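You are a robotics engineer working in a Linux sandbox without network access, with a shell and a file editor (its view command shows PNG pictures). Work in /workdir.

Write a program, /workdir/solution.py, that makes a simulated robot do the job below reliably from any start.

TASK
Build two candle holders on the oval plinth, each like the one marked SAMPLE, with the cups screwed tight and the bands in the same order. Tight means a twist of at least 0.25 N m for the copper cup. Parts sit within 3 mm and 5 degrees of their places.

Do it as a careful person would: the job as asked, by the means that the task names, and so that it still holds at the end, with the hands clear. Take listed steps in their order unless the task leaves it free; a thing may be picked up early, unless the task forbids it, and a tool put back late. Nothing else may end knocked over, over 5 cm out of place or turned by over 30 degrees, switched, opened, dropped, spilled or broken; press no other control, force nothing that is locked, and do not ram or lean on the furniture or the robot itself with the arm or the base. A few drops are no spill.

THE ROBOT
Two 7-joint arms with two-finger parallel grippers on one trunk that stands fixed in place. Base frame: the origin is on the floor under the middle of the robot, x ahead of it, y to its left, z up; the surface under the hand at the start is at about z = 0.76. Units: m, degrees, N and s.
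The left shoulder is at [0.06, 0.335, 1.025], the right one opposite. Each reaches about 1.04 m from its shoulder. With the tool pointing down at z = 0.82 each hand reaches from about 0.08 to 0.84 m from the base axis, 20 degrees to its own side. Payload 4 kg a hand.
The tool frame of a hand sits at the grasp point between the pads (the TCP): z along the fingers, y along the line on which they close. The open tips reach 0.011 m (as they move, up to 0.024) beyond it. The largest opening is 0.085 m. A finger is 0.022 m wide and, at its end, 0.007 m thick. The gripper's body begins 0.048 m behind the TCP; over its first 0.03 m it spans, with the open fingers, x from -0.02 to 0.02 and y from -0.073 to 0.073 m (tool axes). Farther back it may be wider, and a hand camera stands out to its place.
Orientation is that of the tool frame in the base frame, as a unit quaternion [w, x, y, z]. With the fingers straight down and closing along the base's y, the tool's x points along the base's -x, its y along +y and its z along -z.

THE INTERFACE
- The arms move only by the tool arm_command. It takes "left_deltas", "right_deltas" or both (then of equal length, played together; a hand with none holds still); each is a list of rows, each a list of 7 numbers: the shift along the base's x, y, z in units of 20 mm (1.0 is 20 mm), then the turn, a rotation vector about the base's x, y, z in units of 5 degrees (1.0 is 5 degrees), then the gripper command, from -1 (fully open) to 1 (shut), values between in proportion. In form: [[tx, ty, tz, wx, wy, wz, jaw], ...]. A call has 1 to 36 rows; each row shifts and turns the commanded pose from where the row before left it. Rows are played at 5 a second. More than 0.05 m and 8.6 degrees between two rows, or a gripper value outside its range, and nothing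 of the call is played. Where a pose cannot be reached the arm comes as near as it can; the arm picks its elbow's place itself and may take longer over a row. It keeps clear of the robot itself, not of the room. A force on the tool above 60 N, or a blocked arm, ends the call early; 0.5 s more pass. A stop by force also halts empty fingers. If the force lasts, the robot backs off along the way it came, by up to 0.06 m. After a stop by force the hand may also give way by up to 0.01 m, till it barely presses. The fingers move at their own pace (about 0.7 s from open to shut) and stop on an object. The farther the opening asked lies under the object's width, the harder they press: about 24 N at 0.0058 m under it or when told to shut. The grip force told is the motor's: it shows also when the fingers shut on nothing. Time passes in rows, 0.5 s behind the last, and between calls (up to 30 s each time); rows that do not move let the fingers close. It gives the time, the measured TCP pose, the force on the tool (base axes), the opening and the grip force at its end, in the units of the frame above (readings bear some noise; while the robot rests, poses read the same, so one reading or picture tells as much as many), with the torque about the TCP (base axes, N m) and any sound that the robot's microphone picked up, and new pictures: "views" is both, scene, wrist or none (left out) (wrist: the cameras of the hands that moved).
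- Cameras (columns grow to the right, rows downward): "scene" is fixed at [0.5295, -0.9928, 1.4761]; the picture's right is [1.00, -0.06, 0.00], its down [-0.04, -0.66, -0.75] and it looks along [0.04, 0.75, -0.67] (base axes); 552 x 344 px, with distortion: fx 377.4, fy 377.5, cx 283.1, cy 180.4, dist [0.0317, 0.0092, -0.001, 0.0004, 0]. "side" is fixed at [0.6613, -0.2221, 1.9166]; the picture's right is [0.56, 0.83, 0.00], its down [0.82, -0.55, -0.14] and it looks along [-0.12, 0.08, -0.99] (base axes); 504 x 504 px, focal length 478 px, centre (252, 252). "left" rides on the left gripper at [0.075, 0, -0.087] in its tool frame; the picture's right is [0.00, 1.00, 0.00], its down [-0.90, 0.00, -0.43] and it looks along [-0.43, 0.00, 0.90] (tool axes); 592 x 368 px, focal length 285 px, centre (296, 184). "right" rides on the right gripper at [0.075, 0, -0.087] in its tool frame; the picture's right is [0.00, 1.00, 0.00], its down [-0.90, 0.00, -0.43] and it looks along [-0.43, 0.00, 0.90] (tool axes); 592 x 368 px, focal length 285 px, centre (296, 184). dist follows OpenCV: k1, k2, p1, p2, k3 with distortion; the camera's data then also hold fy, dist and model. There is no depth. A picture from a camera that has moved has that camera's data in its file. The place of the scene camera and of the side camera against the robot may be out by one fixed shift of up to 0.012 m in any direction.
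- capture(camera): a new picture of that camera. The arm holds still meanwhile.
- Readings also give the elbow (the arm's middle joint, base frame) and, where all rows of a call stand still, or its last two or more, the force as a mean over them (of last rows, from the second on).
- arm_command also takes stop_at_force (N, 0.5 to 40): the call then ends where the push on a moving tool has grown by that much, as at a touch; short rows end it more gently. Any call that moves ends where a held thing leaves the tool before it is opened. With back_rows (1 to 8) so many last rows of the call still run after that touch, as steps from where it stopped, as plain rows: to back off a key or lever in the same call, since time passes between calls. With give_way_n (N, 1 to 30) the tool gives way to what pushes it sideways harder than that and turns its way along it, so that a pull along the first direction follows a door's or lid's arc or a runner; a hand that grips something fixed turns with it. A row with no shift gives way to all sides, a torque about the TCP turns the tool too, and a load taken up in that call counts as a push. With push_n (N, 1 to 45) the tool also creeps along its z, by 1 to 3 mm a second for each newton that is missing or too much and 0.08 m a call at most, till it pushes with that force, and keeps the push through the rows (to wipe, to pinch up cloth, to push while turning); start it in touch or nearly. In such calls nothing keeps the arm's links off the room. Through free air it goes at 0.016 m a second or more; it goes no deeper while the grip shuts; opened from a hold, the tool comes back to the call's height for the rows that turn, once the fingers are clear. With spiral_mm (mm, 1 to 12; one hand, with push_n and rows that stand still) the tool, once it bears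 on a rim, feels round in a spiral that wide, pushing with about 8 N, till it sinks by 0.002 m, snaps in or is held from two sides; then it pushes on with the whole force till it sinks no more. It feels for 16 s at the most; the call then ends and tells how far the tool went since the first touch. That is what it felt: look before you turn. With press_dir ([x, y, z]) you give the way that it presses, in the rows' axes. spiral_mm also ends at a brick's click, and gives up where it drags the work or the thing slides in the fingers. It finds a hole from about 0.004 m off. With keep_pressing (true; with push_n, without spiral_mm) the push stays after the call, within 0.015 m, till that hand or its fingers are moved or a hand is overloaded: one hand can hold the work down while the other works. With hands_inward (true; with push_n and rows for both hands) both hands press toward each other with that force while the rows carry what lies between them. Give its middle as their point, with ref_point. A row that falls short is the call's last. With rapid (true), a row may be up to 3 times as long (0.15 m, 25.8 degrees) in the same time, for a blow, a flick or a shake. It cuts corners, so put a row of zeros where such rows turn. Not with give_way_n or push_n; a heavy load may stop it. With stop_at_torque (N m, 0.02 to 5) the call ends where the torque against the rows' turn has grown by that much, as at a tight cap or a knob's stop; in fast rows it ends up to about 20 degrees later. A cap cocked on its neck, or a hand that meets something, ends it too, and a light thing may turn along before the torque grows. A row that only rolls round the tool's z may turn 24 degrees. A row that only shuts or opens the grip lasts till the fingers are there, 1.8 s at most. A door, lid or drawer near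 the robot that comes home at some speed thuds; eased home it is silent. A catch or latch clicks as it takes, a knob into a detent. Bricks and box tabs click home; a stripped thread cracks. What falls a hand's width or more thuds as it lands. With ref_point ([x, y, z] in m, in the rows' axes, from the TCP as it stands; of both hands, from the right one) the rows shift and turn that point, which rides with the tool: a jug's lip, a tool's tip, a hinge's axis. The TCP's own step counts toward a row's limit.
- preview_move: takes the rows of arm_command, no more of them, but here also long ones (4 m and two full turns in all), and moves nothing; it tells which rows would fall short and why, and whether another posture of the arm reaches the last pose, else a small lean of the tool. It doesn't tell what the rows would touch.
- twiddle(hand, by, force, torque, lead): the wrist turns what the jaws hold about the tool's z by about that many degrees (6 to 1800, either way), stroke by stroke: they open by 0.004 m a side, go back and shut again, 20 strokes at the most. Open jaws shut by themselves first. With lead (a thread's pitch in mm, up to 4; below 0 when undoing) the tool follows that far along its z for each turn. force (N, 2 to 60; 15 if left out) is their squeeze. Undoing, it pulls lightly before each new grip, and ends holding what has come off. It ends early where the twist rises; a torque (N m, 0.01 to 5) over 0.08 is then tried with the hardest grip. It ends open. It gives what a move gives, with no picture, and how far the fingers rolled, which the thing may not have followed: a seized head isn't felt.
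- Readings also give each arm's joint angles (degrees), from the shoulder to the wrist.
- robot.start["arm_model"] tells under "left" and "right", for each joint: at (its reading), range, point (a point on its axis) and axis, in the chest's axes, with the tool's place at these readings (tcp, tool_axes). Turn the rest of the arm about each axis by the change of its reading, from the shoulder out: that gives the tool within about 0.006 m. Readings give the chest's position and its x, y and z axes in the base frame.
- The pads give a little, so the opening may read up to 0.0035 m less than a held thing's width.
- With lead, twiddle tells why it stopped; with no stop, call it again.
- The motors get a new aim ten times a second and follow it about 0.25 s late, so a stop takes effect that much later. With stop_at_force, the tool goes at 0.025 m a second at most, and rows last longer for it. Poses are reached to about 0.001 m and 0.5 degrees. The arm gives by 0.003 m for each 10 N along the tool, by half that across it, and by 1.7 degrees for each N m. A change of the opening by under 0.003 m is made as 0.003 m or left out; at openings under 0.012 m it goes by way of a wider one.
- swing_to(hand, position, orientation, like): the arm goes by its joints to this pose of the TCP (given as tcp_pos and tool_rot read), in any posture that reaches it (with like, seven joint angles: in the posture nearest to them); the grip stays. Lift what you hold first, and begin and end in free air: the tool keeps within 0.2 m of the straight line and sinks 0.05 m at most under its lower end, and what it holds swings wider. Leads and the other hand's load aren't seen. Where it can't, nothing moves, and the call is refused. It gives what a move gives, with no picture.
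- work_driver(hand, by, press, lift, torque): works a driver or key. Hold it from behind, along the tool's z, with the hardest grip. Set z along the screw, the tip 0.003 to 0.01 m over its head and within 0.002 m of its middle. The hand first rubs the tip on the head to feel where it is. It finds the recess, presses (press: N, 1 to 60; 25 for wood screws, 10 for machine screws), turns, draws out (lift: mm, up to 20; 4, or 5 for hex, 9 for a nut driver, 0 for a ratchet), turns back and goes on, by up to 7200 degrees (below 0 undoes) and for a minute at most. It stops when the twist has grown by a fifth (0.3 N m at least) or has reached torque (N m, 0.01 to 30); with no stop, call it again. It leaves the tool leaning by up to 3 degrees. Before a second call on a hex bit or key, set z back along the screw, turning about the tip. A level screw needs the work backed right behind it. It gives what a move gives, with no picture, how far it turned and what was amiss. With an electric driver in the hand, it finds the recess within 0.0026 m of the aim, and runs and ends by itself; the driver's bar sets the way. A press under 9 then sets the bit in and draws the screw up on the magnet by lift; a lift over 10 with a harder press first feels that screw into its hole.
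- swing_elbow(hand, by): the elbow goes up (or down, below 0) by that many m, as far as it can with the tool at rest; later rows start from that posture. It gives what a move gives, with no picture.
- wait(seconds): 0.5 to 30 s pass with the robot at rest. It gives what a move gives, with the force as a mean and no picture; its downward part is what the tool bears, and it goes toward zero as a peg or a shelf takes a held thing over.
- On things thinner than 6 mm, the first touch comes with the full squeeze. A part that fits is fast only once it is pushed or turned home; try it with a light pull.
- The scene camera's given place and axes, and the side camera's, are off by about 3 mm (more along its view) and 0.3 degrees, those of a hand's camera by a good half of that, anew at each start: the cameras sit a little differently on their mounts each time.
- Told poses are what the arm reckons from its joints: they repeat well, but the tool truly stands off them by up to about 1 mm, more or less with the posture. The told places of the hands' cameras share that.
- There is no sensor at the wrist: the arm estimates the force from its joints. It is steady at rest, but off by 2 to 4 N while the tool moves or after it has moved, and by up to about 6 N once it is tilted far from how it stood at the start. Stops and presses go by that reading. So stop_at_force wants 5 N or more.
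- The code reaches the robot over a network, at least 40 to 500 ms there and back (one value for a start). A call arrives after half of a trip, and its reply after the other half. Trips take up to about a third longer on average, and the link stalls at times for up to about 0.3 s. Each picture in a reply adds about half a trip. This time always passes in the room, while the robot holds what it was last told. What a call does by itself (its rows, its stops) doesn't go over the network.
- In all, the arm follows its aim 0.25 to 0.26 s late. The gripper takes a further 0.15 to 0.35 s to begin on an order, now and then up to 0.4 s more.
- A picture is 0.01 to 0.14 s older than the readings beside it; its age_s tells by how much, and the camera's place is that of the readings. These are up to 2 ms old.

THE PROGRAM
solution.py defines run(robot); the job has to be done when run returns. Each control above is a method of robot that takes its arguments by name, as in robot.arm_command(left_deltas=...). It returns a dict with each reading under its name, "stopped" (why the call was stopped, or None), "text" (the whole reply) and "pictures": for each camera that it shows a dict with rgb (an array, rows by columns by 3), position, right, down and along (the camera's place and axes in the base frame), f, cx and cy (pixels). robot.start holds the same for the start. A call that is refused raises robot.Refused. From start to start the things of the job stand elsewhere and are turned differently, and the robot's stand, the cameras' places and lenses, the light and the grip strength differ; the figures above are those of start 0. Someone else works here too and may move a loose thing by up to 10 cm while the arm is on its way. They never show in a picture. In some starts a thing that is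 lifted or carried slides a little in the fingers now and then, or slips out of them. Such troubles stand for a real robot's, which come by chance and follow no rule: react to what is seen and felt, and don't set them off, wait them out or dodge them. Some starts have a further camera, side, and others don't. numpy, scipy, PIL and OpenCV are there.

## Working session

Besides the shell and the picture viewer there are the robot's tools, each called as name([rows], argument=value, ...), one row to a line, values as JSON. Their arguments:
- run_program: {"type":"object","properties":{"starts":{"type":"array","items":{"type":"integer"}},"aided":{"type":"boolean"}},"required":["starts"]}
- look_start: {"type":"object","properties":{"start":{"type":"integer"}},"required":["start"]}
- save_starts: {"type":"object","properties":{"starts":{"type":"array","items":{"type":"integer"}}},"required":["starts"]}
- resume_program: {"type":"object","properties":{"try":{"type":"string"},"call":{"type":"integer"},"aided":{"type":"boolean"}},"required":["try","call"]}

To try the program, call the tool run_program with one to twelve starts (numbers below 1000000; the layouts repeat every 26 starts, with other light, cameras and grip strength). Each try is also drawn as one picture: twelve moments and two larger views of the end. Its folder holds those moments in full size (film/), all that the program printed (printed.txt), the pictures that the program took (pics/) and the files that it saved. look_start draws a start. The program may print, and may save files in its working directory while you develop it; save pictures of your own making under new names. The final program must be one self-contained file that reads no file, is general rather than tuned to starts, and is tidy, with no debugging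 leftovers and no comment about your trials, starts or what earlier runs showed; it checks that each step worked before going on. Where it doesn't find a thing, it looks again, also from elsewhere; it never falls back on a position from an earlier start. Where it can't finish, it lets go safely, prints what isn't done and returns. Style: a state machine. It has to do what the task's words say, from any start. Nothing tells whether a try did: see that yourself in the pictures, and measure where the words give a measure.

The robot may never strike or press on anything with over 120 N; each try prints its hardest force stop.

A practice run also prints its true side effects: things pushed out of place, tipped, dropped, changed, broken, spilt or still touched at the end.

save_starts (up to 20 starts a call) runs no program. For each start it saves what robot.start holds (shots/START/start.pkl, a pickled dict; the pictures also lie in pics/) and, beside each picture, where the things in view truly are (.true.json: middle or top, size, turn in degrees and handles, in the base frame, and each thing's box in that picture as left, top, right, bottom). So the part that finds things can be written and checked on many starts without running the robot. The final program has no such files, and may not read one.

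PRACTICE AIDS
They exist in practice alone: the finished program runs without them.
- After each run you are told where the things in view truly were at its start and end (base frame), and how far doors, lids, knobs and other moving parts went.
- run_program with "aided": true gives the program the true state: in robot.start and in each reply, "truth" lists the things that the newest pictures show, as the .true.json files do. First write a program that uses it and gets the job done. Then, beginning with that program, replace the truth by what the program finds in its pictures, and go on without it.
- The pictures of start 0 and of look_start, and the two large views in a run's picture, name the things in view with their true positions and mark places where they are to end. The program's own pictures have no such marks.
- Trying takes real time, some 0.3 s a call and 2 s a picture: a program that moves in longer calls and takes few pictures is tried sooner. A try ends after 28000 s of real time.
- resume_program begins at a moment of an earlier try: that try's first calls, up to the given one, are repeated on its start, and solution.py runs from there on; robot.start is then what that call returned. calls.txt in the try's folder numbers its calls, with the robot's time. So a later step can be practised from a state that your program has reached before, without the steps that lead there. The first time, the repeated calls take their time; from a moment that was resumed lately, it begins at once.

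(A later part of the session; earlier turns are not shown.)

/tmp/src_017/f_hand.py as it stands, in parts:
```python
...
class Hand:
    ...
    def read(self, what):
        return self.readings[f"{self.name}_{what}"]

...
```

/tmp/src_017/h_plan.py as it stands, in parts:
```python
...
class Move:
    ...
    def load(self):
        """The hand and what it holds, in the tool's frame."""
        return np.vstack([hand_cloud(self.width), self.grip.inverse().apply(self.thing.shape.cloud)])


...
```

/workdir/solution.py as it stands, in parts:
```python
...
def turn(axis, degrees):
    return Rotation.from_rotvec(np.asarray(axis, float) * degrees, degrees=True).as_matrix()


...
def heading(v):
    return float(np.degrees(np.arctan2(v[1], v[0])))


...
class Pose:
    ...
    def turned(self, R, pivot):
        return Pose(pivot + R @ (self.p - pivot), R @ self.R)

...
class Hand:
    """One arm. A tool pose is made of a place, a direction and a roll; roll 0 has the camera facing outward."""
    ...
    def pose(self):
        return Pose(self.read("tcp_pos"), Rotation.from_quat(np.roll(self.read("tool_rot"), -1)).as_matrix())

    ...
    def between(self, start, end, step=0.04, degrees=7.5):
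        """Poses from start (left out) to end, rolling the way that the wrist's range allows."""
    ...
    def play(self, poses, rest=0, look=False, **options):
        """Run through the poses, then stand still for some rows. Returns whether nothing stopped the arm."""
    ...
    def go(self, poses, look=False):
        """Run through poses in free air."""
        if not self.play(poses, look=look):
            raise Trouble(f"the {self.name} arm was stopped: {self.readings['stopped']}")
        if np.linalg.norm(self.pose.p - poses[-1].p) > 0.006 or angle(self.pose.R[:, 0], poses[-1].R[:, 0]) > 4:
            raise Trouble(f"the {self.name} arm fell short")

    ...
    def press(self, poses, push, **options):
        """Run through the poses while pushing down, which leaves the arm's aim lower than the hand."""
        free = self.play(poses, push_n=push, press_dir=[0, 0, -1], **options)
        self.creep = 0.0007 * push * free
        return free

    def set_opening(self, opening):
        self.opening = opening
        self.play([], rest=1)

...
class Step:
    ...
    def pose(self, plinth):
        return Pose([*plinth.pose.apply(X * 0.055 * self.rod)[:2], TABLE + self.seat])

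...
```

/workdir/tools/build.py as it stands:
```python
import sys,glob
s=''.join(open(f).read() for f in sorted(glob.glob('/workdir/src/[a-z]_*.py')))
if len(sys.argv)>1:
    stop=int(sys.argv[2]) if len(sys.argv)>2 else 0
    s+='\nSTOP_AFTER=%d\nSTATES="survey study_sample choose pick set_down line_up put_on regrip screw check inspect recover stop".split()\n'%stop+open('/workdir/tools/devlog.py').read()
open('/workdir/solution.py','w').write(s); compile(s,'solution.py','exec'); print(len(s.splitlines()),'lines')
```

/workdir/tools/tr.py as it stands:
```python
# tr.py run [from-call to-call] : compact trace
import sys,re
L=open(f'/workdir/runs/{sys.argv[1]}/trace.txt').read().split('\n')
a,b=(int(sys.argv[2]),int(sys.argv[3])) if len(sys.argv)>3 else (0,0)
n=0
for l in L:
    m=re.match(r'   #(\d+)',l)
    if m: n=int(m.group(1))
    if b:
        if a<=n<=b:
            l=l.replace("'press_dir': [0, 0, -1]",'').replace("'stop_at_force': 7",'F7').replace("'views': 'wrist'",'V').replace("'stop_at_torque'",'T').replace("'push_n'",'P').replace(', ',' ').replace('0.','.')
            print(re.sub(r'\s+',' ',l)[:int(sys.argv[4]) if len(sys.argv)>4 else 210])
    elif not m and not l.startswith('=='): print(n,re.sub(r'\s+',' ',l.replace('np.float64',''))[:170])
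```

View /workdir/view/a.png

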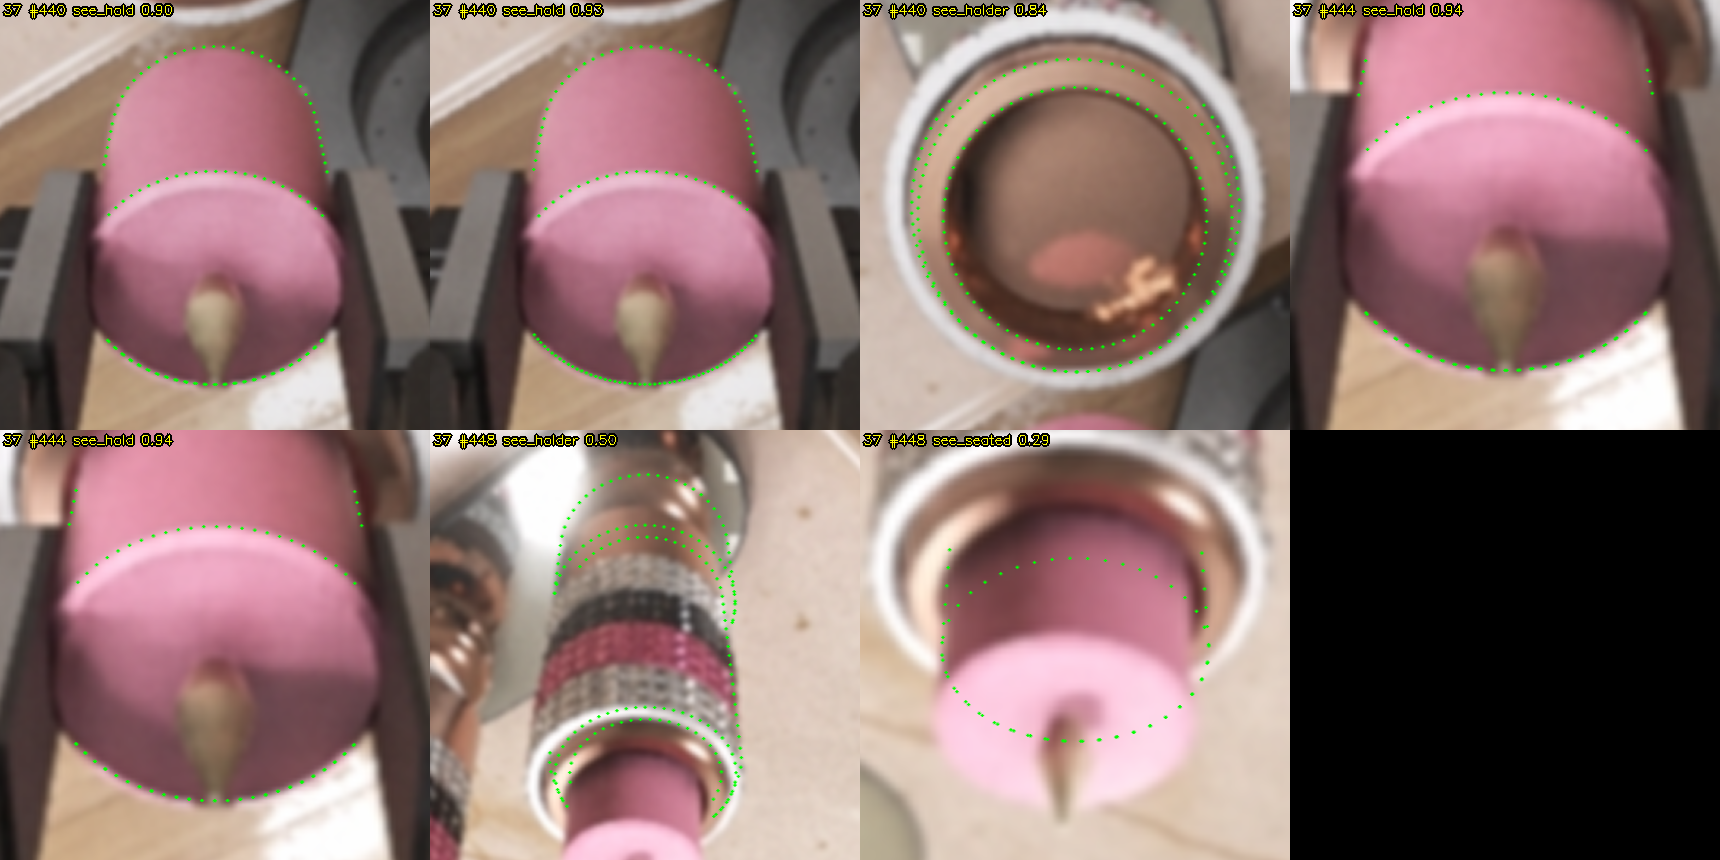

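```bash
cd /workdir && cat > tools/screwtr.py <<'E'
import sys,re
for run in sys.argv[1:]:
    L=open(f'/workdir/runs/{run}/trace.txt').read().split('\n'); on=False; prev=None; out=[]
    for l in L:
        if l.startswith('=='):
            if out: print(run,' '.join(out)); out=[]
            on='screw' in l; continue
        m=re.match(r'   #(\d+).* n=(\d+) (.*?) ?p \[(.*?)\] F \[(.*?)\] T \[(.*?)\] gap (\S+) q \[(.*?)\] ?(.*)',l)
        if not on or not m: continue
        T=float(m.group(6).split(',')[2]); q7=int(m.group(8).split(',')[6])
        if prev and 'push_n' in prev[0]:
            out.append('%s%s%+d:%.2f'%('' if 'torque' in prev[0] else 'p','!' if prev[3] else '',prev[2]-prev[4],prev[1]-T))
        prev=(m.group(3),T,q7,m.group(9).strip(),prev[2] if prev else q7)
E
python3 tools/screwtr.py 017_start1 017_start2 018_start32 018_start37 018_start41 018_start46
```

```text
017_start1 +0:-0.02 -265:0.07 -266:0.04 -265:0.04 -265:0.00 !-189:-0.25 p-8:0.36 p-8:0.69
017_start1 -60:0.02 !-127:-0.01 p-8:0.02 !-180:0.00 p-9:0.04 !-80:0.00 p-9:0.05 !-191:-0.05 p-9:0.05 -257:0.02 -256:0.04 !-76:-0.28 p-8:0.62
017_start2 +0:-0.09 -125:0.03 !-105:-0.04 p-9:0.04 -125:0.03 -125:0.06 -124:0.03 !-57:0.01 p-11:0.08 -124:0.04 -124:-0.05 -123:0.02 -124:0.04 -124:0.00 -124:0.01 !-48:-0.30 p-10:0.33 p-10:0.54
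017_start2 -66:0.11 -151:0.02 -153:0.06 -152:0.01 -151:0.02 -151:0.04 !-48:0.03 p-10:0.09 -152:0.02 !-46:0.00 p-10:0.02 -152:0.03 -151:0.03 !-67:-0.31 p-10:0.36 p-10:0.46
018_start32 +0:0.18 p+10:0.07 +95:0.04 +95:0.04 +95:0.00 +96:-0.03 +94:-0.01 +95:0.02 +96:0.00 +95:0.03 +95:0.03 +95:0.03 +95:0.00 +95:0.03 +95:0.04 +95:0.09 +95:0.03 !+59:-0.13 p+10:0.46
018_start32 -119:0.05 -272:0.04 !-158:-0.05 p-9:0.07 !-267:-0.04 p-10:0.03 -268:0.03 -267:0.11 !-8:-0.26 p-9:0.53
018_start37 +0:0.12 -122:0.02 -123:0.02 -123:0.01 -123:0.07 -123:0.02 -122:0.04 -122:0.08 -123:0.04 -123:0.06 -124:0.03 -123:-0.01 !-83:-0.19 p-10:0.14 !-8:-0.22 p-9:0.36 p-9:0.55
018_start37 -152:0.06 -258:0.04 -257:0.04 -258:0.07 -257:0.02 !-174:-0.15 p-9:0.42
018_start41 +0:0.09 -123:0.00 -123:0.03 -124:0.03 !-71:-0.04 p-11:-0.05 -123:0.05 !-30:-0.01 p-10:0.01 !-14:-0.02 p-10:0.05 !-28:-0.05 p-10:0.10 !-25:-0.05 p-10:-0.08 -124:0.03 !-61:0.05 p-10:0.17 p-11:0.14 -123:0.02 -123:0.02 -123:0.03 -124:0.07 !-37:-0.10 p-9:0.24 p-10:0.33 p-10:0.23 p-9:0.31 p-10:0.12 !-1:-0.18 p-10:0.14 !-2:-0.10 p-10:0.11 !-1:-0.28 p-9:0.16 p-9:0.36 p-9:0.15 !-3:-0.03 p-10:0.21 p-9:0.34 p-10:0.13 !-3:-0.09 p-9:0.19 p-9:0.42
018_start41 -152:0.06 !-182:-0.05 p-10:0.05 -269:0.06 -269:0.05 !-84:-0.06 p-9:0.04 -269:0.05 !-173:-0.27 p-9:0.06 !-1:-0.23 p-9:0.23 p-8:0.36 p-9:0.26 p-9:0.35 p-10:0.04 !-9:-0.26 p-9:0.24 p-8:0.43
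018_start46 +0:0.04 -260:0.03 -259:0.05 -259:0.05 -258:0.02 !-170:0.04 p-8:0.33 p-8:0.46
018_start46 +125:0.01 +179:0.04 !+26:-0.02 p+8:0.04 +180:0.05 +180:-0.02 !+63:-0.03 p+10:0.02 +180:0.07 +179:0.02 !+25:-0.03 p+9:-0.03 +179:0.01 !+123:0.03 p+9:0.19 p+9:0.55
```

```bash
cd /workdir && python3 tools/tr.py 018_start41 | grep -E "move|cup" | cut -c1-140 | head -24; grep -n "== screw\|== check ('cup'" -A1 runs/018_start41/trace.txt | cut -c1-60; head -3 runs/018_start41/calls.txt | cut -c1-300; ls runs/018_start41
```

```text
16  move right foot [0.6481 0.0612 0.7603] -> [ 0.7215 -0.0892 0.776 ] tilt 15 rolls 0 0 cost 2.26 None cpu 0.4
18  fit pick foot p [0.647 0.0619 0.7603] moved [-0.1 -0.3 -0.1] tilt 0.0 sup 0.73
23  fit see_hold foot p [ 0.6794 -0.1045 0.8439] moved [ 0.1 -0. 0.6] tilt 0.1 sup 0.75
23  fit see_hold foot p [ 0.6798 -0.1042 0.845 ] moved [0.4 0.2 0.7] tilt 0.3 sup 0.78
23  fit see_holder plinth p [ 0.7174 -0.1434 0.7601] moved [ 0.3 -0.3 -0.6] tilt 0.0 sup 0.90
27  fit see_hold foot p [ 0.7211 -0.0885 0.8191] moved [ 0.3 0.1 -0.2] tilt 0.2 sup 0.77
27  fit see_hold foot p [ 0.7211 -0.0885 0.819 ] moved [-0.2 -0.1 0.7] tilt 1.9 sup 0.79
31  fit see_holder plinth p [ 0.7179 -0.1438 0.7598] moved [ 0.5 -0.3 -0.4] tilt 0.0 sup 0.81
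31  fit see_seated foot p [ 0.7209 -0.088 0.7762] moved [ 0.2 -0.1 0.2] tilt 0.9 sup 0.74
32  move right foot [ 0.6942 -0.5299 0.7601] -> [ 0.7142 -0.1987 0.776 ] tilt 0 rolls 0 0 cost 1.62 None cpu 0.1
33  fit pick foot p [ 0.6947 -0.5289 0.7601] moved [-0.5 0. 0.1] tilt 0.0 sup 0.78
38  fit see_hold foot p [ 0.6704 -0.2078 0.8431] moved [-0.2 0.1 0.1] tilt 0.2 sup 0.73
38  fit see_hold foot p [ 0.67 -0.2078 0.8435] moved [0.1 0.3 0.4] tilt 3.3 sup 0.80
38  fit see_holder plinth p [ 0.7173 -0.1437 0.7601] moved [0.3 0.1 0.3] tilt 0.0 sup 0.85
42  fit see_hold foot p [ 0.7135 -0.1987 0.8186] moved [-0. 0.2 -0. ] tilt 0.1 sup 0.71
42  fit see_hold foot p [ 0.7117 -0.1992 0.8161] moved [-0.5 -0. -0.6] tilt 5.6 sup 0.73
46  fit see_holder plinth p [ 0.7174 -0.1428 0.7605] moved [ 0.2 -0.1 0.5] tilt 0.0 sup 0.90
46  fit see_seated foot p [ 0.7142 -0.1995 0.7744] moved [0.3 0.2 0.4] tilt 0.2 sup 0.48
47  move right bead [0.5616 0.1139 0.7599] -> [ 0.721 -0.0879 0.796 ] tilt 15 rolls 0 0 cost 0.40 None cpu 0.2
48  fit pick bead p [0.5589 0.1161 0.7599] moved [ 0.3 0.2 -0. ] tilt 0.0 sup 0.87
53  fit see_hold bead p [ 0.6777 -0.1043 0.8429] moved [-0.1 -0.2 -0.1] tilt 0.1 sup 0.90
53  fit see_hold bead p [ 0.6684 -0.1077 0.8394] moved [ 0.1 -0.1 -0.5] tilt 20.6 sup 0.82
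53  fit see_holder plinth p [ 0.7173 -0.1437 0.7603] moved [-0.1 0.2 -0.3] tilt 0.0 sup 0.90
57  fit see_hold bead p [ 0.7209 -0.0887 0.8181] moved [-0. -0.1 -0.1] tilt 0.1 sup 0.90
158:== screw ('cup', -1)
159-   #88 t=258 r n=8 {'push_n': 12, 'press_dir': [0, 0, -1
--
364:== check ('cup', -1)
365-   #293 t=630 r n=7  p [0.7185, -0.0905, 0.9637] F [-0.7
--
528:== screw ('cup', 1)
529-   #384 t=905 r n=15 {'push_n': 12, 'press_dir': [0, 0, 
--
617:== check ('cup', 1)
618-   #472 t=1118 r n=7  p [0.7093, -0.1972, 0.9621] F [-2.
1 0.9 s arm_command
2 7.4 s arm_command
3 10.8 s arm_command
calls.txt
film
film.png
log.pkl
pics
printed.txt
solution.py
trace.txt
```

```bash
cd /workdir && python3 tools/tr.py 018_start41 196 262 150 | grep -v "^ *fit" | sed 's/q \[.*//' | head -70; grep -o "gap 0.04[0-9]*" runs/018_start{32,37,41,46}/trace.txt runs/017*/trace.txt | sort | uniq -c | sort -k2,2 -k1,1nr | awk '{split($2,a,":"); if (c[a[1]]++<2) print}'
```

```text
 #196 t=482 r n=15 p [.7201 -.0925 .9138] F [-.8 2.2 -1.3] T [-.54 -.1 .09] gap .0632 
 #197 t=483 r n=1 p [.7202 -.0904 .9182] F [-1.0 .0 -2.4] T [-.01 -.15 .05] gap .0632 
 #198 t=485 r n=1 p [.7207 -.0904 .9186] F [1.7 1.3 -1.6] T [-.28 -.15 .12] gap .0488 
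 #199 t=487 r n=15 {P: 12 T: .3} p [.7189 -.0892 .9163] F [-2.4 -.6 -2.0] T [-.15 -.03 -.04] gap .0484 
 #200 t=488 r n=1 p [.7199 -.0891 .9174] F [-1.0 .6 -1.8] T [-.24 -.11 .06] gap .0632 
 #201 t=489 r n=1 p [.7186 -.0892 .9171] F [-1.0 1.7 -2.1] T [-.33 -.12 .0] gap .0632 
 #202 t=491 r n=1 p [.7187 -.0892 .9174] F [-.6 1.7 -2.2] T [-.39 -.08 .03] gap .0484 
 #203 t=493 r n=5 {P: 16 } p [.7196 -.0876 .9138] F [-2.7 -.4 1.7] T [-.08 .2 .39] gap .0488 
 #204 t=495 r n=1 p [.7195 -.0877 .9138] F [-.2 .7 -2.3] T [-.24 .05 .15] gap .0632 
 #205 t=496 r n=1 p [.7184 -.0906 .9162] F [-.2 .2 -1.7] T [-.14 -.03 .12] gap .0632 
 #206 t=496 r n=1 p [.7186 -.0889 .919] F [-.7 -.5 -2.4] T [-.03 -.08 .13] gap .0632 
 #207 t=498 r n=1 p [.7183 -.0888 .919] F [-.6 -.3 -2.4] T [.02 -.04 .13] gap .0488 
 #208 t=500 r n=5 {P: 16 } p [.7201 -.0875 .9151] F [-3.5 -1.2 12.7] T [-.27 -.38 .42] gap .0488 
 #209 t=502 r n=1 p [.72 -.0875 .9149] F [.4 .1 -.5] T [-.25 -.01 .09] gap .0632 
 #210 t=503 r n=1 p [.7175 -.0896 .9158] F [1.2 1.0 -1.9] T [-.27 .29 -.02] gap .0628 
 #211 t=504 r n=1 p [.7189 -.0892 .9175] F [.3 2.1 -1.4] T [-.51 .02 .0] gap .0628 
 #212 t=506 r n=1 p [.7184 -.0878 .9186] F [.9 2.8 -2.2] T [-.24 -.13 .02] gap .0488 
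 #213 t=507 r n=5 {P: 16 } p [.7198 -.087 .9147] F [-4.1 .5 14.2] T [-.24 .04 .23] gap .0488 
 #214 t=509 r n=1 p [.7196 -.0871 .9144] F [-.6 1.7 -.6] T [-.39 .01 .0] gap .0632 
 #215 t=510 r n=1 p [.7179 -.0898 .9166] F [.1 1.1 -2.6] T [-.31 .0 .1] gap .0632 
 #216 t=511 r n=1 p [.7187 -.0875 .9179] F [-.9 1.0 -3.8] T [-.3 -.27 .01] gap .0632 
 #217 t=513 r n=1 p [.7185 -.087 .918] F [-.5 3.5 -3.3] T [-.31 -.3 .01] gap .0488 
 #218 t=515 r n=5 {P: 16 } p [.72 -.0864 .9142] F [-4.6 .4 13.4] T [-.26 -.08 .46] gap .0488 
 #219 t=517 r n=1 p [.7199 -.0865 .9141] F [-.6 .0 -1.9] T [-.21 -.12 .15] gap .0632 
 #220 t=518 r n=1 p [.7173 -.0892 .9156] F [-1.5 .1 -1.9] T [-.34 -.14 .08] gap .0632 
 #221 t=519 r n=1 p [.719 -.0877 .9169] F [.0 .5 -2.0] T [-.26 .05 .03] gap .0632 
 #222 t=520 r n=1 p [.7189 -.0865 .9181] F [.8 3.0 -1.3] T [-.25 .09 .07] gap .0488 
 #223 t=522 r n=5 {P: 16 } p [.7203 -.0859 .9146] F [-3.7 -.1 13.2] T [-.02 .01 .36] gap .0488 
 #224 t=524 r n=1 p [.7201 -.0859 .9145] F [-1.0 -.6 -1.5] T [-.2 -.05 .24] gap .0632 
 #225 t=527 r n=11 p [.7196 -.0914 .9167] F [-2.2 .1 -.7] T [-.2 -.32 .11] gap .0632 
 #226 t=528 r n=1 p [.72 -.0908 .9183] F [-.8 1.1 -.4] T [-.25 -.27 -.01] gap .0632 
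 #227 t=530 r n=1 p [.7208 -.0909 .9184] F [-.3 .5 2.1] T [-.22 -.15 .01] gap .0488 
 #228 t=531 r n=15 {P: 12 T: .3} p [.7207 -.0911 .9182] F [-1.0 1.8 -2.6] T [-.29 -.03 -.2] gap .0488 
 #229 t=533 r n=1 p [.7207 -.0911 .9181] F [-1.5 1.7 -3.3] T [-.39 -.11 -.02] gap .0632 
 #230 t=534 r n=1 p [.7207 -.09 .9183] F [-1.4 1.1 -3.1] T [-.32 -.19 -.15] gap .0632 
 #231 t=536 r n=1 p [.7209 -.0902 .9181] F [-.8 1.4 -2.7] T [-.39 -.12 -.09] gap .0488 
 #232 t=538 r n=5 {P: 16 } p [.7204 -.0889 .9138] F [.0 -.2 11.8] T [-.14 .31 .26] gap .0488 
 #233 t=539 r n=1 p [.7204 -.0889 .9137] F [.3 .4 -1.0] T [-.17 .07 .12] gap .0632 
 #234 t=540 r n=2 p [.72 -.0922 .9167] F [-.5 .3 -2.0] T [-.03 -.05 .13] gap .0632 
 #235 t=541 r n=1 p [.7202 -.0901 .918] F [-.7 -.3 -2.6] T [-.05 -.16 .31] gap .0632 
 #236 t=543 r n=1 p [.7208 -.0902 .9184] F [1.5 .5 -2.5] T [-.07 -.25 .24] gap .0488 
 #237 t=544 r n=15 {P: 12 T: .3} p [.7206 -.0894 .9178] F [-1.1 .9 -.9] T [-.16 -.1 -.11] gap .0488 
 #238 t=546 r n=1 p [.7206 -.0903 .9189] F [-.2 .0 -2.0] T [-.18 .06 -.01] gap .0632 
 #239 t=547 r n=1 p [.7208 -.0902 .9177] F [-1.0 -.1 -2.2] T [-.11 -.02 -.1] gap .0632 
 #240 t=548 r n=1 p [.7205 -.0903 .9175] F [-1.0 .1 -2.1] T [-.16 -.05 -.1] gap .0488 
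 #241 t=550 r n=5 {P: 16 } p [.7203 -.0891 .9129] F [-4.8 -.4 13.6] T [-.17 .09 .21] gap .0488 
 #242 t=552 r n=1 p [.7202 -.0891 .9126] F [-.6 1.3 -1.1] T [-.28 .0 .1] gap .0632 
 #243 t=553 r n=2 p [.72 -.0916 .9177] F [-1.4 1.5 -2.3] T [-.28 -.16 -.06] gap .0632 
 #244 t=554 r n=1 p [.7206 -.0904 .918] F [-.2 .3 -2.2] T [-.1 .0 -.02] gap .0632 
 #245 t=556 r n=1 p [.7205 -.0905 .9179] F [-.3 .3 -1.8] T [-.13 -.07 -.05] gap .0484 
 #246 t=557 r n=15 {P: 12 T: .3} p [.7205 -.0902 .9172] F [-.2 1.7 -2.4] T [-.23 -.1 -.18] gap .0488 
 #247 t=558 r n=1 p [.7205 -.0904 .918] F [.4 2.1 -2.4] T [-.3 .03 .1] gap .0632 
 #248 t=559 r n=1 p [.7205 -.0908 .9176] F [-.1 1.6 -2.0] T [-.38 .06 .01] gap .0632 
 #249 t=561 r n=1 p [.7201 -.0905 .9181] F [-.7 2.1 .3] T [-.37 -.02 .06] gap .0484 
 #250 t=563 r n=5 {P: 16 } p [.7199 -.0896 .914] F [-3.5 -.7 12.1] T [-.13 .1 .35] gap .0488 
 #251 t=566 r n=1 p [.7199 -.0896 .9139] F [-1.2 .5 -1.0] T [-.21 -.06 .19] gap .0632 
 #252 t=566 r n=1 p [.7198 -.0906 .9184] F [-2.2 .4 -3.0] T [-.07 -.2 .07] gap .0632 
 #253 t=569 r n=1 p [.7194 -.0908 .9185] F [-5.1 -.1 -2.4] T [-.23 -.36 -.03] gap .0488 
 #254 t=570 r n=5 {P: 16 } p [.7195 -.0891 .9145] F [-6.6 .1 1.3] T [-.18 -.22 .5] gap .0488 
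 #255 t=572 r n=1 p [.7195 -.089 .9144] F [-1.4 1.0 -3.4] T [-.15 -.26 .14] gap .0632 
 #256 t=573 r n=1 p [.7194 -.0912 .9163] F [-1.6 1.3 -3.3] T [-.21 -.25 .0] gap .0632 
 #257 t=574 r n=1 p [.7196 -.0901 .9167] F [-1.3 .6 -2.8] T [-.13 -.19 .02] gap .0632 
 #258 t=576 r n=1 p [.7193 -.0897 .9175] F [-3.2 1.7 -1.8] T [-.04 .01 .06] gap .0488 
 #259 t=578 r n=5 {P: 16 } p [.7201 -.0882 .9136] F [-3.9 3.0 13.4] T [-.33 .15 .21] gap .0488 
 #260 t=580 r n=1 p [.7201 -.0883 .9136] F [-.9 1.6 -.1] T [-.4 -.04 .06] gap .0632 
 #261 t=581 r n=4 p [.7197 -.0918 .9157] F [-.6 -.3 -2.5] T [-.05 -.09 .03] gap .0632 
 #262 t=582 r n=1 p [.7208 -.0913 .9187] F [-1.4 -1.1 -1.7] T [.06 -.17 .06] gap .0632 
     55 runs/017_start1/trace.txt:gap 0.0488
     31 runs/017_start1/trace.txt:gap 0.0484
     79 runs/017_start2/trace.txt:gap 0.0488
     34 runs/017_start2/trace.txt:gap 0.0484
     78 runs/018_start32/trace.txt:gap 0.0488
      7 runs/018_start32/trace.txt:gap 0.0484
     58 runs/018_start37/trace.txt:gap 0.0488
     46 runs/018_start37/trace.txt:gap 0.0484
    117 runs/018_start41/trace.txt:gap 0.0488
     40 runs/018_start41/trace.txt:gap 0.0484
     74 runs/018_start46/trace.txt:gap 0.0488
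     26 runs/018_start46/trace.txt:gap 0.0485
```

```bash
cd /workdir && python3 tools/tr.py 018_start41 380 432 150 | cut -c1-170; python3 - <<'E'
import pickle
S=pickle.load(open('/workdir/shots/15/start.pkl','rb')); print(S.keys()); print(S['text'][:1500] if 'text' in S else '')
E
```

```text
 #380 t=894 r n=1 p [.7115 -.1957 .9416] F [-1.6 -.1 -2.9] T [-.41 -.26 .09] gap .0488 q [12 56 2 36 -2 88 1] 
 #381 t=896 r n=2 p [.7122 -.1956 .9295] F [.6 -.5 -2.9] T [-.18 .06 .1] gap .0488 q [12 56 2 37 -2 86 1] 
 #382 t=896 r n=1 p [.7113 -.1957 .9295] F [-.3 .4 -3.2] T [-.26 -.01 .0] gap .0488 q [12 56 2 38 -2 86 1] 
 #383 t=899 r n=10 {V F7} p [.7108 -.1962 .9208] F [-2.2 -2.4 -1.4] T [-.32 -.19 .13] gap .0488 q [12 56 2 39 -2 84 1] 
 fit see_hold cup p [ .7103 -.1965 .8214] moved [-. -.2 -.1] tilt .1 sup .86
 fit see_hold cup p [ .7103 -.1965 .8214] moved [-.1 -.2 -.1] tilt .1 sup .86
== screw ('cup' 1)
 #384 t=905 r n=15 {P: 12 T: .3} p [.7111 -.1962 .9199] F [-4.9 -2.3 12.7] T [-.27 .0 .22] gap .0488 q [18 57 23 40 -19 86 -112] 
 #385 t=908 r n=1 p [.711 -.1962 .92] F [-1.1 -.2 .3] T [-.18 -.19 .16] gap .0632 q [18 57 23 40 -19 86 -112] 
 #386 t=915 r n=36 p [.7097 -.1974 .9173] F [.0 1.1 -2.0] T [-.46 .05 .12] gap .0628 q [4 59 -27 38 22 86 157] 
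 #387 t=916 r n=1 p [.7096 -.196 .921] F [-.6 .3 -1.1] T [-.25 -.04 -.06] gap .0632 q [4 59 -27 37 23 87 157] 
 #388 t=918 r n=1 p [.7096 -.1961 .9209] F [-.6 .2 -1.1] T [-.24 -.04 -.07] gap .0488 q [4 59 -27 37 23 87 157] 
 #389 t=928 r n=36 {P: 12 T: .3} p [.7124 -.1965 .9195] F [-.7 1.3 -1.2] T [-.4 -.16 .14] gap .0488 q [14 56 7 40 -5 83 -25] row 25 (right hand): the 
 #390 t=929 r n=1 p [.7124 -.1966 .9194] F [-.9 1.2 -1.6] T [-.38 -.19 .19] gap .0632 q [14 56 7 40 -5 83 -25] 
 #391 t=930 r n=1 p [.7117 -.1965 .9192] F [-.1 -.6 -.7] T [-.22 -.02 .2] gap .0632 q [14 56 6 39 -5 84 -24] 
 #392 t=931 r n=1 p [.7104 -.1966 .9203] F [-.9 -.8 -1.1] T [-.07 -.27 .06] gap .0632 q [13 56 6 38 -5 85 -24] 
 #393 t=933 r n=1 p [.7107 -.1963 .9203] F [-1.0 -.3 -1.0] T [-.22 -.24 .03] gap .0484 q [13 56 6 38 -6 85 -24] 
 #394 t=935 r n=5 {P: 16 } p [.7108 -.1962 .92] F [-4.3 -1.1 14.5] T [-.36 .06 .32] gap .0484 q [14 56 8 40 -7 84 -34] 
 #395 t=937 r n=1 p [.7107 -.1962 .9199] F [-.6 -.2 -1.5] T [-.29 -.04 .27] gap .0632 q [14 56 8 40 -7 84 -34] 
 #396 t=943 r n=26 p [.7094 -.1973 .9189] F [-.9 .8 -2.4] T [-.31 -.04 .12] gap .0632 q [4 58 -27 39 23 86 157] 
 #397 t=944 r n=1 p [.7094 -.1962 .9193] F [-1.8 1.2 -2.6] T [-.27 -.28 .13] gap .0632 q [4 59 -27 38 23 87 157] 
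 #398 t=946 r n=1 p [.7098 -.1963 .9198] F [-1.6 1.1 -2.5] T [-.33 -.33 .22] gap .0488 q [4 59 -27 38 23 86 157] 
 #399 t=954 r n=36 {P: 12 T: .3} p [.7108 -.1976 .9176] F [-1.5 .1 13.6] T [-.43 .16 .15] gap .0488 q [18 57 23 40 -19 85 -112] 
 #400 t=956 r n=1 p [.7108 -.1976 .9176] F [.4 1.0 -.8] T [-.41 .06 .09] gap .0632 q [18 57 23 40 -19 85 -112] 
 #401 t=964 r n=36 p [.709 -.1965 .9161] F [-.1 .0 -1.2] T [-.31 .17 .26] gap .0632 q [4 59 -28 38 23 87 157] 
 #402 t=965 r n=1 p [.7092 -.1964 .9193] F [-.7 -.5 -1.5] T [-.22 -.14 .0] gap .0632 q [4 59 -27 37 23 87 157] 
 #403 t=966 r n=1 p [.7093 -.1962 .9195] F [-.8 .3 -2.1] T [-.34 -.2 .06] gap .0488 q [4 59 -27 37 23 87 157] 
 #404 t=978 r n=36 {P: 12 T: .3} p [.7105 -.198 .9168] F [-2.3 -.4 12.9] T [-.44 .22 .1] gap .0488 q [18 57 23 40 -19 85 -112] 
 #405 t=979 r n=1 p [.7106 -.198 .9169] F [-.5 1.3 -1.4] T [-.46 -.07 .05] gap .0632 q [18 57 23 40 -19 85 -112] 
 #406 t=988 r n=36 p [.7092 -.1956 .9147] F [-2.1 .0 -1.9] T [-.2 -.28 -.05] gap .0632 q [4 59 -28 38 23 86 157] 
 #407 t=988 r n=1 p [.71 -.1969 .9187] F [-1.4 .3 -2.3] T [-.23 -.23 -.07] gap .0632 q [4 59 -28 38 23 87 157] 
 #408 t=990 r n=1 p [.7098 -.1961 .918] F [-1.0 2.7 -2.0] T [-.04 -.36 -.17] gap .0488 q [4 59 -28 38 23 87 157] 
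 #409 t=996 r n=36 {P: 12 T: .3} p [.7116 -.1949 .9168] F [-1.1 3.1 -1.3] T [-.48 -.16 .13] gap .0488 q [8 57 -12 39 10 84 73] row 12 (right hand): th
 #410 t=997 r n=1 p [.7116 -.1949 .9168] F [-1.2 2.0 -1.7] T [-.51 -.2 .19] gap .0632 q [8 57 -12 39 10 84 73] 
 #411 t=998 r n=1 p [.7104 -.1961 .9183] F [-1.4 1.7 -2.1] T [-.48 -.14 .11] gap .0632 q [8 57 -12 40 10 84 73] 
 #412 t=1000 r n=1 p [.7111 -.1961 .9186] F [1.0 3.0 -2.4] T [-.66 -.31 .1] gap .0488 q [8 57 -12 39 10 84 73] 
 #413 t=1002 r n=5 {P: 16 } p [.7113 -.1957 .9157] F [-3.5 .4 13.9] T [-.37 -.19 .11] gap .0488 q [8 57 -11 40 8 83 64] 
 #414 t=1003 r n=1 p [.7113 -.1957 .9157] F [-1.3 1.3 -2.3] T [-.35 -.38 .07] gap .0632 q [8 57 -11 40 8 83 64] 
 #415 t=1007 r n=13 p [.7092 -.1974 .9155] F [-2.0 1.2 -1.9] T [-.41 -.15 .16] gap .0632 q [4 58 -27 39 23 86 157] 
 #416 t=1008 r n=1 p [.7092 -.1966 .9177] F [-.9 .9 -1.7] T [-.33 -.3 .05] gap .0632 q [4 59 -27 38 23 87 157] 
 #417 t=1009 r n=1 p [.7093 -.1965 .9181] F [-1.6 .6 -1.7] T [-.47 -.27 .06] gap .0488 q [4 59 -27 38 23 87 157] 
 #418 t=1021 r n=36 {P: 12 T: .3} p [.7109 -.1982 .9152] F [-4.8 -1.6 11.0] T [-.28 -.07 .25] gap .0488 q [18 57 23 40 -19 85 -112] 
 #419 t=1023 r n=1 p [.7108 -.1982 .9152] F [-1.4 .2 -3.4] T [-.27 -.16 .2] gap .0632 q [18 57 23 40 -19 85 -112] 
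 #420 t=1031 r n=36 p [.7091 -.196 .9134] F [-1.7 1.8 -3.5] T [-.42 -.25 .12] gap .0632 q [4 59 -27 38 23 86 157] 
 #421 t=1032 r n=1 p [.7097 -.1964 .9175] F [-1.5 .5 -3.3] T [-.34 -.22 .05] gap .0632 q [4 59 -27 37 23 87 157] 
 #422 t=1034 r n=1 p [.7098 -.196 .9173] F [-3.6 2.1 -1.9] T [-.64 -.59 .11] gap .0488 q [4 59 -27 37 23 87 157] 
 #423 t=1040 r n=36 {P: 12 T: .3} p [.7126 -.1966 .9156] F [-1.2 2.5 -2.0] T [-.6 -.08 -.2] gap .0488 q [13 56 5 41 -4 82 -16] row 24 (right hand): th
 #424 t=1041 r n=1 p [.7137 -.1966 .9154] F [-.9 .9 -1.8] T [-.43 -.08 .07] gap .0632 q [13 56 5 41 -4 82 -15] 
 #425 t=1042 r n=1 p [.711 -.1966 .9174] F [.1 .7 -2.3] T [-.36 -.07 .02] gap .0632 q [13 56 5 40 -4 84 -15] 
 #426 t=1044 r n=1 p [.7109 -.1964 .9172] F [.1 1.1 -2.4] T [-.6 -.1 .07] gap .0488 q [13 56 5 40 -4 84 -15] 
 #427 t=1046 r n=5 {P: 16 } p [.7118 -.1966 .9131] F [-3.4 -.3 1.4] T [-.3 -.17 .16] gap .0488 q [14 56 7 42 -5 82 -24] 
 #428 t=1047 r n=1 p [.7118 -.1967 .913] F [-1.7 .4 -3.7] T [-.2 -.27 .1] gap .0632 q [14 56 7 42 -5 82 -24] 
 #429 t=1053 r n=25 p [.7085 -.1969 .9163] F [-.6 .2 -2.1] T [-.31 -.08 -.03] gap .0632 q [3 58 -27 40 23 85 156] 
 #430 t=1054 r n=1 p [.7094 -.1962 .9161] F [-1.1 1.3 -2.0] T [-.39 -.22 .1] gap .0632 q [4 59 -27 39 23 86 157] 
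 #431 t=1056 r n=1 p [.7095 -.1965 .9172] F [-1.8 1.2 -2.3] T [-.28 -.35 -.06] gap .0488 q [4 59 -27 38 23 86 157] 
 #432 t=1057 r n=36 {P: 12 T: .3} p [.71 -.1965 .917] F [1.4 .9 -2.2] T [-.11 -.06 -.18] gap .0484 q [4 59 -27 39 23 86 156] row 2 (right hand): the t
dict_keys(['stopped', 'text', 'time', 'left_tcp_pos', 'left_tool_rot', 'left_force', 'left_torque', 'left_finger_gap', 'left_gripper_force', 'left_joint angles', 'left_elbow', 'right_tcp_pos', 'right_tool_rot', 'right_force', 'right_torque', 'right_finger_gap', 'right_gripper_force', 'right_joint angles', 'right_elbow', 'chest position', 'chest axes', 'pictures', 'arm_model'])
time: 0.0
left_tcp_pos: [0.5104, 0.1856, 1.0404]
left_tool_rot: [0.0, 0.0, 1.0, 0.0]
left_force: [0.0, 0.0, 0.0]
left_torque: [0.0, 0.0, 0.0]
left_finger_gap: 0.0853
left_gripper_force: 0.0
left_joint angles: [-10.5, 30.2, -47.8, 77.1, 22.1, 82.1, 143.7]
left_elbow: [0.2629, 0.3749, 1.391]
right_tcp_pos: [0.4687, -0.2744, 1.0513]
right_tool_rot: [0.0, 0.0, 1.0, 0.001]
right_force: [0.0, 0.0, 0.0]
right_torque: [0.0, 0.0, 0.0]
right_finger_gap: 0.0853
right_gripper_force: 0.1
right_joint angles: [-38.3, 32.7, -76.7, 86.9, 31.8, 85.5, 141.2]
right_elbow: [0.2279, -0.4759, 1.382]
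chest position: [0.0001, 0.0001, 1.0249]
chest axes: [[1.0, -0.0002, 0.0], [0.0002, 1.0, 0.0], [0.0, 0.0, 1.0]]
```

```bash
cd /workdir && cat > tools/exp_twist.py <<'E'

np.set_printoptions(precision=3,suppress=True,linewidth=200)
def run(robot):
    h=Hand(robot,HAND,dict(robot.start)); h.opening=0
    print('grip force',h.read('gripper_force'))
    home=h.pose; axis=np.array([*AXIS,0.82])
    def truth():
        h.play([],look=True); T=h.readings['truth']
        c=[t for t in T if 'cup' in t['name']]; p=[t for t in T if 'plinth' in t['name']]
        return (c[0]['yaw'] if c else np.nan),(p[0]['yaw'] if p else np.nan)
    def stroke(deg,push,per=2):
        s=h.pose; n=int(np.ceil(abs(deg)/per)); g=h.read('gripper_force')
        h.press([s.turned(turn(Z,-deg*k/n),axis) for k in range(1,n+1)],push)
        t=h.read('torque')[2]; F=h.read('force')[2]; dz=h.pose.p[2]-s.p[2]; y0=heading(h.pose.R[:,0])
        h.set_opening(0.063); tw=t-h.read('torque')[2]; y1=heading(h.pose.R[:,0])
        c,p=truth()
        print(f'P{push} {deg:+d}: cup-plinth {c-p:.0f} plinth {p:.0f} twist {tw:.2f} Fz {F:.0f} dz {dz*1000:.1f} g {g}')
    def back(a=-40):
        P=home.turned(turn(Z,a),axis); h.go(h.between(h.pose,P)); h.go([P]); h.set_opening(0)
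    h.set_opening(0.063); print(truth())
    for push in PUSHES:
        back(-100); stroke(-40,14,4)
        for k in range(5):
            back(); stroke(12,push)
E
python3 tools/build.py >/dev/null; python3 - <<'E'
s=open('/workdir/solution.py').read()+"\nHAND='right'; AXIS=(0.7103,-0.1965); PUSHES=(8,12,16)\n"+open('/workdir/tools/exp_twist.py').read()
open('/workdir/solution.py','w').write(s)
E
```

```text
(no output)
```

resume_program(try="018_start41", call=431, aided=true)

```text
start 41: the program ran to its end; ended at 1222 s after 110 calls; force stops 0; side effects: none; picture: runs/019_start41/film.png
truly, at the start (base frame, m): oval plinth middle [0.717, -0.144, 0.794], turned -94.0 degrees; domed foot middle [0.647, 0.062, 0.77], turned -32.0 degrees; crystal bead middle [0.559, 0.116, 0.771], turned 20.0 degrees; silver rhinestone band middle [0.55, -0.093, 0.769], turned 39.0 degrees; black rhinestone band middle [0.735, 0.019, 0.769], turned -87.0 degrees; pink rhinestone band middle [0.567, 0.311, 0.769], turned -148.0 degrees; silver rhinestone band middle [0.717, 0.296, 0.769], turned -101.0 degrees; pink flameless candle middle [0.764, 0.11, 0.788], turned -117.0 degrees; domed foot middle [0.695, -0.53, 0.77], turned -92.0 degrees; crystal bead middle [0.665, -0.283, 0.771], turned -80.0 degrees; silver rhinestone band middle [0.635, -0.394, 0.769], turned 148.0 degrees; black rhinestone band middle [0.75, -0.297, 0.769], turned 95.0 degrees; pink rhinestone band middle [0.583, -0.213, 0.769], turned -150.0 degrees; silver rhinestone band middle [0.616, -0.487, 0.769], turned -1.0 degrees; pink flameless candle middle [0.541, -0.38, 0.788], turned -58.0 degrees; copper cup middle [0.662, 0.194, 0.787], turned 67.0 degrees
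truly, at the end (base frame, m): oval plinth middle [0.718, -0.141, 0.794], turned -98.0 degrees; domed foot middle [0.727, -0.086, 0.786], turned -50.0 degrees; crystal bead middle [0.727, -0.086, 0.807], turned -6.0 degrees; silver rhinestone band middle [0.726, -0.085, 0.917], turned 75.0 degrees; black rhinestone band middle [0.726, -0.085, 0.881], turned -52.0 degrees; pink rhinestone band middle [0.726, -0.085, 0.899], turned 178.0 degrees; silver rhinestone band middle [0.727, -0.086, 0.863], turned -58.0 degrees; pink flameless candle middle [0.764, 0.11, 0.788], turned -117.0 degrees; domed foot middle [0.711, -0.195, 0.786], turned -68.0 degrees; crystal bead middle [0.71, -0.196, 0.807], turned -78.0 degrees; silver rhinestone band middle [0.635, -0.394, 0.769], turned 148.0 degrees; black rhinestone band middle [0.75, -0.297, 0.769], turned 95.0 degrees; pink rhinestone band middle [0.583, -0.213, 0.769], turned -150.0 degrees; silver rhinestone band middle [0.616, -0.487, 0.769], turned -1.0 degrees; pink flameless candle middle [0.541, -0.38, 0.788], turned -58.0 degrees; copper cup middle [0.71, -0.196, 0.874], turned 57.0 degrees
grip force 26.8
(48.0, -96.0)
P14 -40: cup-plinth 158 plinth -94 twist -0.13 Fz 12 dz -6.7 g 26.4
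P8 +12: cup-plinth 149 plinth -95 twist 0.19 Fz 10 dz -0.5 g 27.2
P8 +12: cup-plinth 141 plinth -95 twist 0.40 Fz 8 dz -1.1 g 26.6
P8 +12: cup-plinth 141 plinth -96 twist 0.44 Fz 7 dz -2.5 g 26.3
P8 +12: cup-plinth 140 plinth -96 twist 0.40 Fz 5 dz -2.6 g 26.1
P8 +12: cup-plinth 138 plinth -96 twist 0.24 Fz 6 dz -2.0 g 26.8
P14 -40: cup-plinth 175 plinth -96 twist -0.11 Fz 14 dz -1.6 g 27.0
P12 +12: cup-plinth 169 plinth -96 twist 0.05 Fz 12 dz -1.0 g 26.8
P12 +12: cup-plinth 157 plinth -96 twist 0.16 Fz 10 dz -0.3 g 26.7
P12 +12: cup-plinth 147 plinth -96 twist 0.27 Fz 11 dz -0.7 g 26.3
P12 +12: cup-plinth 142 plinth -96 twist 0.41 Fz 10 dz -1.6 g 26.5
P12 +12: cup-plinth 141 plinth -96 twist 0.37 Fz 10 dz -2.9 g 26.6
P14 -40: cup-plinth 184 plinth -97 twist -0.04 Fz 12 dz -2.7 g 26.6
P16 +12: cup-plinth 172 plinth -97 twist 0.04 Fz 14 dz -1.2 g 27.1
P16 +12: cup-plinth 160 plinth -97 twist 0.20 Fz 16 dz -1.1 g 27.0
P16 +12: cup-plinth 169 plinth -98 twist 0.05 Fz 12 dz -4.0 g 27.0
P16 +12: cup-plinth 174 plinth -99 twist 0.07 Fz 14 dz -2.9 g 26.5
P16 +12: cup-plinth 155 plinth -98 twist 0.16 Fz 12 dz -3.3 g 26.7
```

```bash
cd /workdir && cat > tools/exp_twist.py <<'E'

np.set_printoptions(precision=3,suppress=True,linewidth=200)
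def run(robot):
    h=Hand(robot,HAND,dict(robot.start)); h.opening=0
    home=h.pose; axis=np.array([*AXIS,0.82])
    def truth(fresh=True):
        if fresh: h.readings.update(robot.capture(camera=HAND))
        T=h.readings['truth']
        c=[t for t in T if 'cup' in t['name']]; p=[t for t in T if 'plinth' in t['name']]
        return '%.0f/%.0f'%((c[0]['yaw'] if c else np.nan)-(p[0]['yaw'] if p else np.nan),heading(h.pose.R[:,0]))
    def stroke(deg,push,per=2,a=-40):
        P=home.turned(turn(Z,a),axis); h.go(h.between(h.pose,P)); h.go([P]); log=['back',truth()]; h.set_opening(0); log+=['grip',truth()]
        s=h.pose; n=int(np.ceil(abs(deg)/per))
        h.press([s.turned(turn(Z,-deg*k/n),axis) for k in range(1,n+1)],push)
        t=h.read('torque')[2]; F=h.read('force'); d=h.pose.p-s.p; log+=['turn',truth()]
        h.set_opening(0.063); tw=t-h.read('torque')[2]; log+=['open',truth()]
        print(f'P{push} {deg:+d}:',*log,f'tw {tw:.2f} F {F} d {np.round(d*1000,1)}')
    h.set_opening(0.063); print(truth())
    for push in PUSHES:
        stroke(-30,10,4,-100)
        for k in range(7): stroke(10,push,a=-40-10*k)
E
python3 tools/build.py >/dev/null; python3 - <<'E'
s=open('/workdir/solution.py').read()+"\nHAND='right'; AXIS=(0.7103,-0.1965); PUSHES=(16,10)\n"+open('/workdir/tools/exp_twist.py').read()
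open('/workdir/solution.py','w').write(s)
E
```

```text
(no output)
```

resume_program(try="018_start41", call=431, aided=true)

```text
start 41: the program ran to its end; ended at 1201 s after 146 calls; force stops 0; side effects: none; picture: runs/020_start41/film.png
truly, at the start (base frame, m): oval plinth middle [0.717, -0.144, 0.794], turned -94.0 degrees; domed foot middle [0.647, 0.062, 0.77], turned -32.0 degrees; crystal bead middle [0.559, 0.116, 0.771], turned 20.0 degrees; silver rhinestone band middle [0.55, -0.093, 0.769], turned 39.0 degrees; black rhinestone band middle [0.735, 0.019, 0.769], turned -87.0 degrees; pink rhinestone band middle [0.567, 0.311, 0.769], turned -148.0 degrees; silver rhinestone band middle [0.717, 0.296, 0.769], turned -101.0 degrees; pink flameless candle middle [0.764, 0.11, 0.788], turned -117.0 degrees; domed foot middle [0.695, -0.53, 0.77], turned -92.0 degrees; crystal bead middle [0.665, -0.283, 0.771], turned -80.0 degrees; silver rhinestone band middle [0.635, -0.394, 0.769], turned 148.0 degrees; black rhinestone band middle [0.75, -0.297, 0.769], turned 95.0 degrees; pink rhinestone band middle [0.583, -0.213, 0.769], turned -150.0 degrees; silver rhinestone band middle [0.616, -0.487, 0.769], turned -1.0 degrees; pink flameless candle middle [0.541, -0.38, 0.788], turned -58.0 degrees; copper cup middle [0.662, 0.194, 0.787], turned 67.0 degrees
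truly, at the end (base frame, m): oval plinth middle [0.717, -0.142, 0.794], turned -96.0 degrees; domed foot middle [0.724, -0.087, 0.786], turned -48.0 degrees; silver rhinestone band middle [0.723, -0.086, 0.917], turned 78.0 degrees; black rhinestone band middle [0.722, -0.086, 0.881], turned -50.0 degrees; pink rhinestone band middle [0.723, -0.086, 0.899], turned -179.0 degrees; silver rhinestone band middle [0.722, -0.086, 0.863], turned -56.0 degrees; pink flameless candle middle [0.764, 0.11, 0.788], turned -117.0 degrees; domed foot middle [0.711, -0.196, 0.786], turned -66.0 degrees; silver rhinestone band middle [0.635, -0.394, 0.769], turned 148.0 degrees; black rhinestone band middle [0.75, -0.297, 0.769], turned 95.0 degrees; pink rhinestone band middle [0.583, -0.213, 0.769], turned -150.0 degrees; silver rhinestone band middle [0.616, -0.487, 0.769], turned -1.0 degrees; pink flameless candle middle [0.541, -0.38, 0.788], turned -58.0 degrees; copper cup middle [0.711, -0.197, 0.874], turned 41.0 degrees; copper cup middle [0.723, -0.086, 0.874], turned -110.0 degrees; sample candle holder middle [0.843, -0.251, 0.876], turned -76.0 degrees
144/177
P10 -30: back 144/77 grip 144/77 turn 164/107 open 164/107 tw -0.09 F [-0.9, 0.9, 10.3] d [ 0.7 -0.4 -0.4]
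P16 +10: back 164/138 grip 164/137 turn 157/128 open 157/128 tw 0.18 F [-3.3, 2.2, 15.1] d [ 0.1 -0.5 -2.6]
P16 +10: back 157/127 grip 157/127 turn 150/118 open 150/118 tw 0.24 F [-2.8, 1.3, 12.4] d [ 0.3 -0.1 -3.1]
P16 +10: back 150/117 grip 150/117 turn 146/107 open 146/107 tw 0.06 F [-3.8, -0.7, 14.2] d [ 0.1 -0.2 -4.6]
P16 +10: back 146/107 grip 146/107 turn 144/98 open 144/98 tw 0.37 F [-2.4, 0.1, 14.3] d [ 0.3  0.  -2.8]
P16 +10: back 144/98 grip 144/97 turn 142/88 open 142/88 tw 0.17 F [-2.5, -1.3, 11.5] d [ 0.1  0.2 -3. ]
P16 +10: back 142/87 grip 142/87 turn 141/77 open 141/77 tw 0.31 F [-3.0, 0.5, 13.0] d [ 0.4  0.6 -3.9]
P16 +10: back 141/77 grip 141/77 turn 141/68 open 141/68 tw 0.11 F [-2.2, 0.3, 13.6] d [ 0.4  0.4 -4.3]
P10 -30: back 141/77 grip 141/77 turn 148/107 open 148/107 tw -0.23 F [-0.9, -0.3, 9.3] d [ 1.5 -0.3 -2.7]
P10 +10: back 148/137 grip 148/137 turn 143/128 open 143/128 tw 0.45 F [-1.1, -0.1, 9.7] d [ 0.1  0.2 -1.2]
P10 +10: back 143/127 grip 143/127 turn 141/118 open 141/118 tw 0.32 F [-1.0, 0.7, 8.1] d [ 0.3 -0.8 -2.6]
P10 +10: back 141/117 grip 141/117 turn 140/108 open 140/108 tw 0.54 F [-1.4, 0.4, 7.7] d [ 0.2 -0.1 -1.9]
P10 +10: back 140/107 grip 140/107 turn 138/98 open 138/98 tw 0.20 F [-1.7, -1.3, 8.8] d [ 0.2  0.4 -1.8]
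P10 +10: back 138/97 grip 138/97 turn 138/88 open 138/88 tw 0.34 F [-1.3, 0.5, 8.5] d [ 0.2  0.4 -2.9]
P10 +10: back 138/87 grip 138/87 turn 138/78 open 138/78 tw 0.40 F [-2.3, 0.2, 6.8] d [-0.1  0.7 -2. ]
P10 +10: back 138/77 grip 138/77 turn 137/67 open 137/67 tw 0.22 F [-2.2, 0.6, 9.2] d [ 0.1  0.5 -2.4]
```

```bash
cd /workdir && sed -i 's/for k in range(7): stroke(10,push,a=-40-10\*k)/for k in range(7): stroke(12,push,a=-40)/; s/stroke(-30,10,4,-100)/stroke(-40,10,4,-100)/' tools/exp_twist.py && python3 tools/build.py >/dev/null; python3 - <<'E'
s=open('/workdir/solution.py').read()+"\nHAND='right'; AXIS=(0.7103,-0.1965); PUSHES=(16,16)\n"+open('/workdir/tools/exp_twist.py').read()
open('/workdir/solution.py','w').write(s)
E
```

```text
(no output)
```

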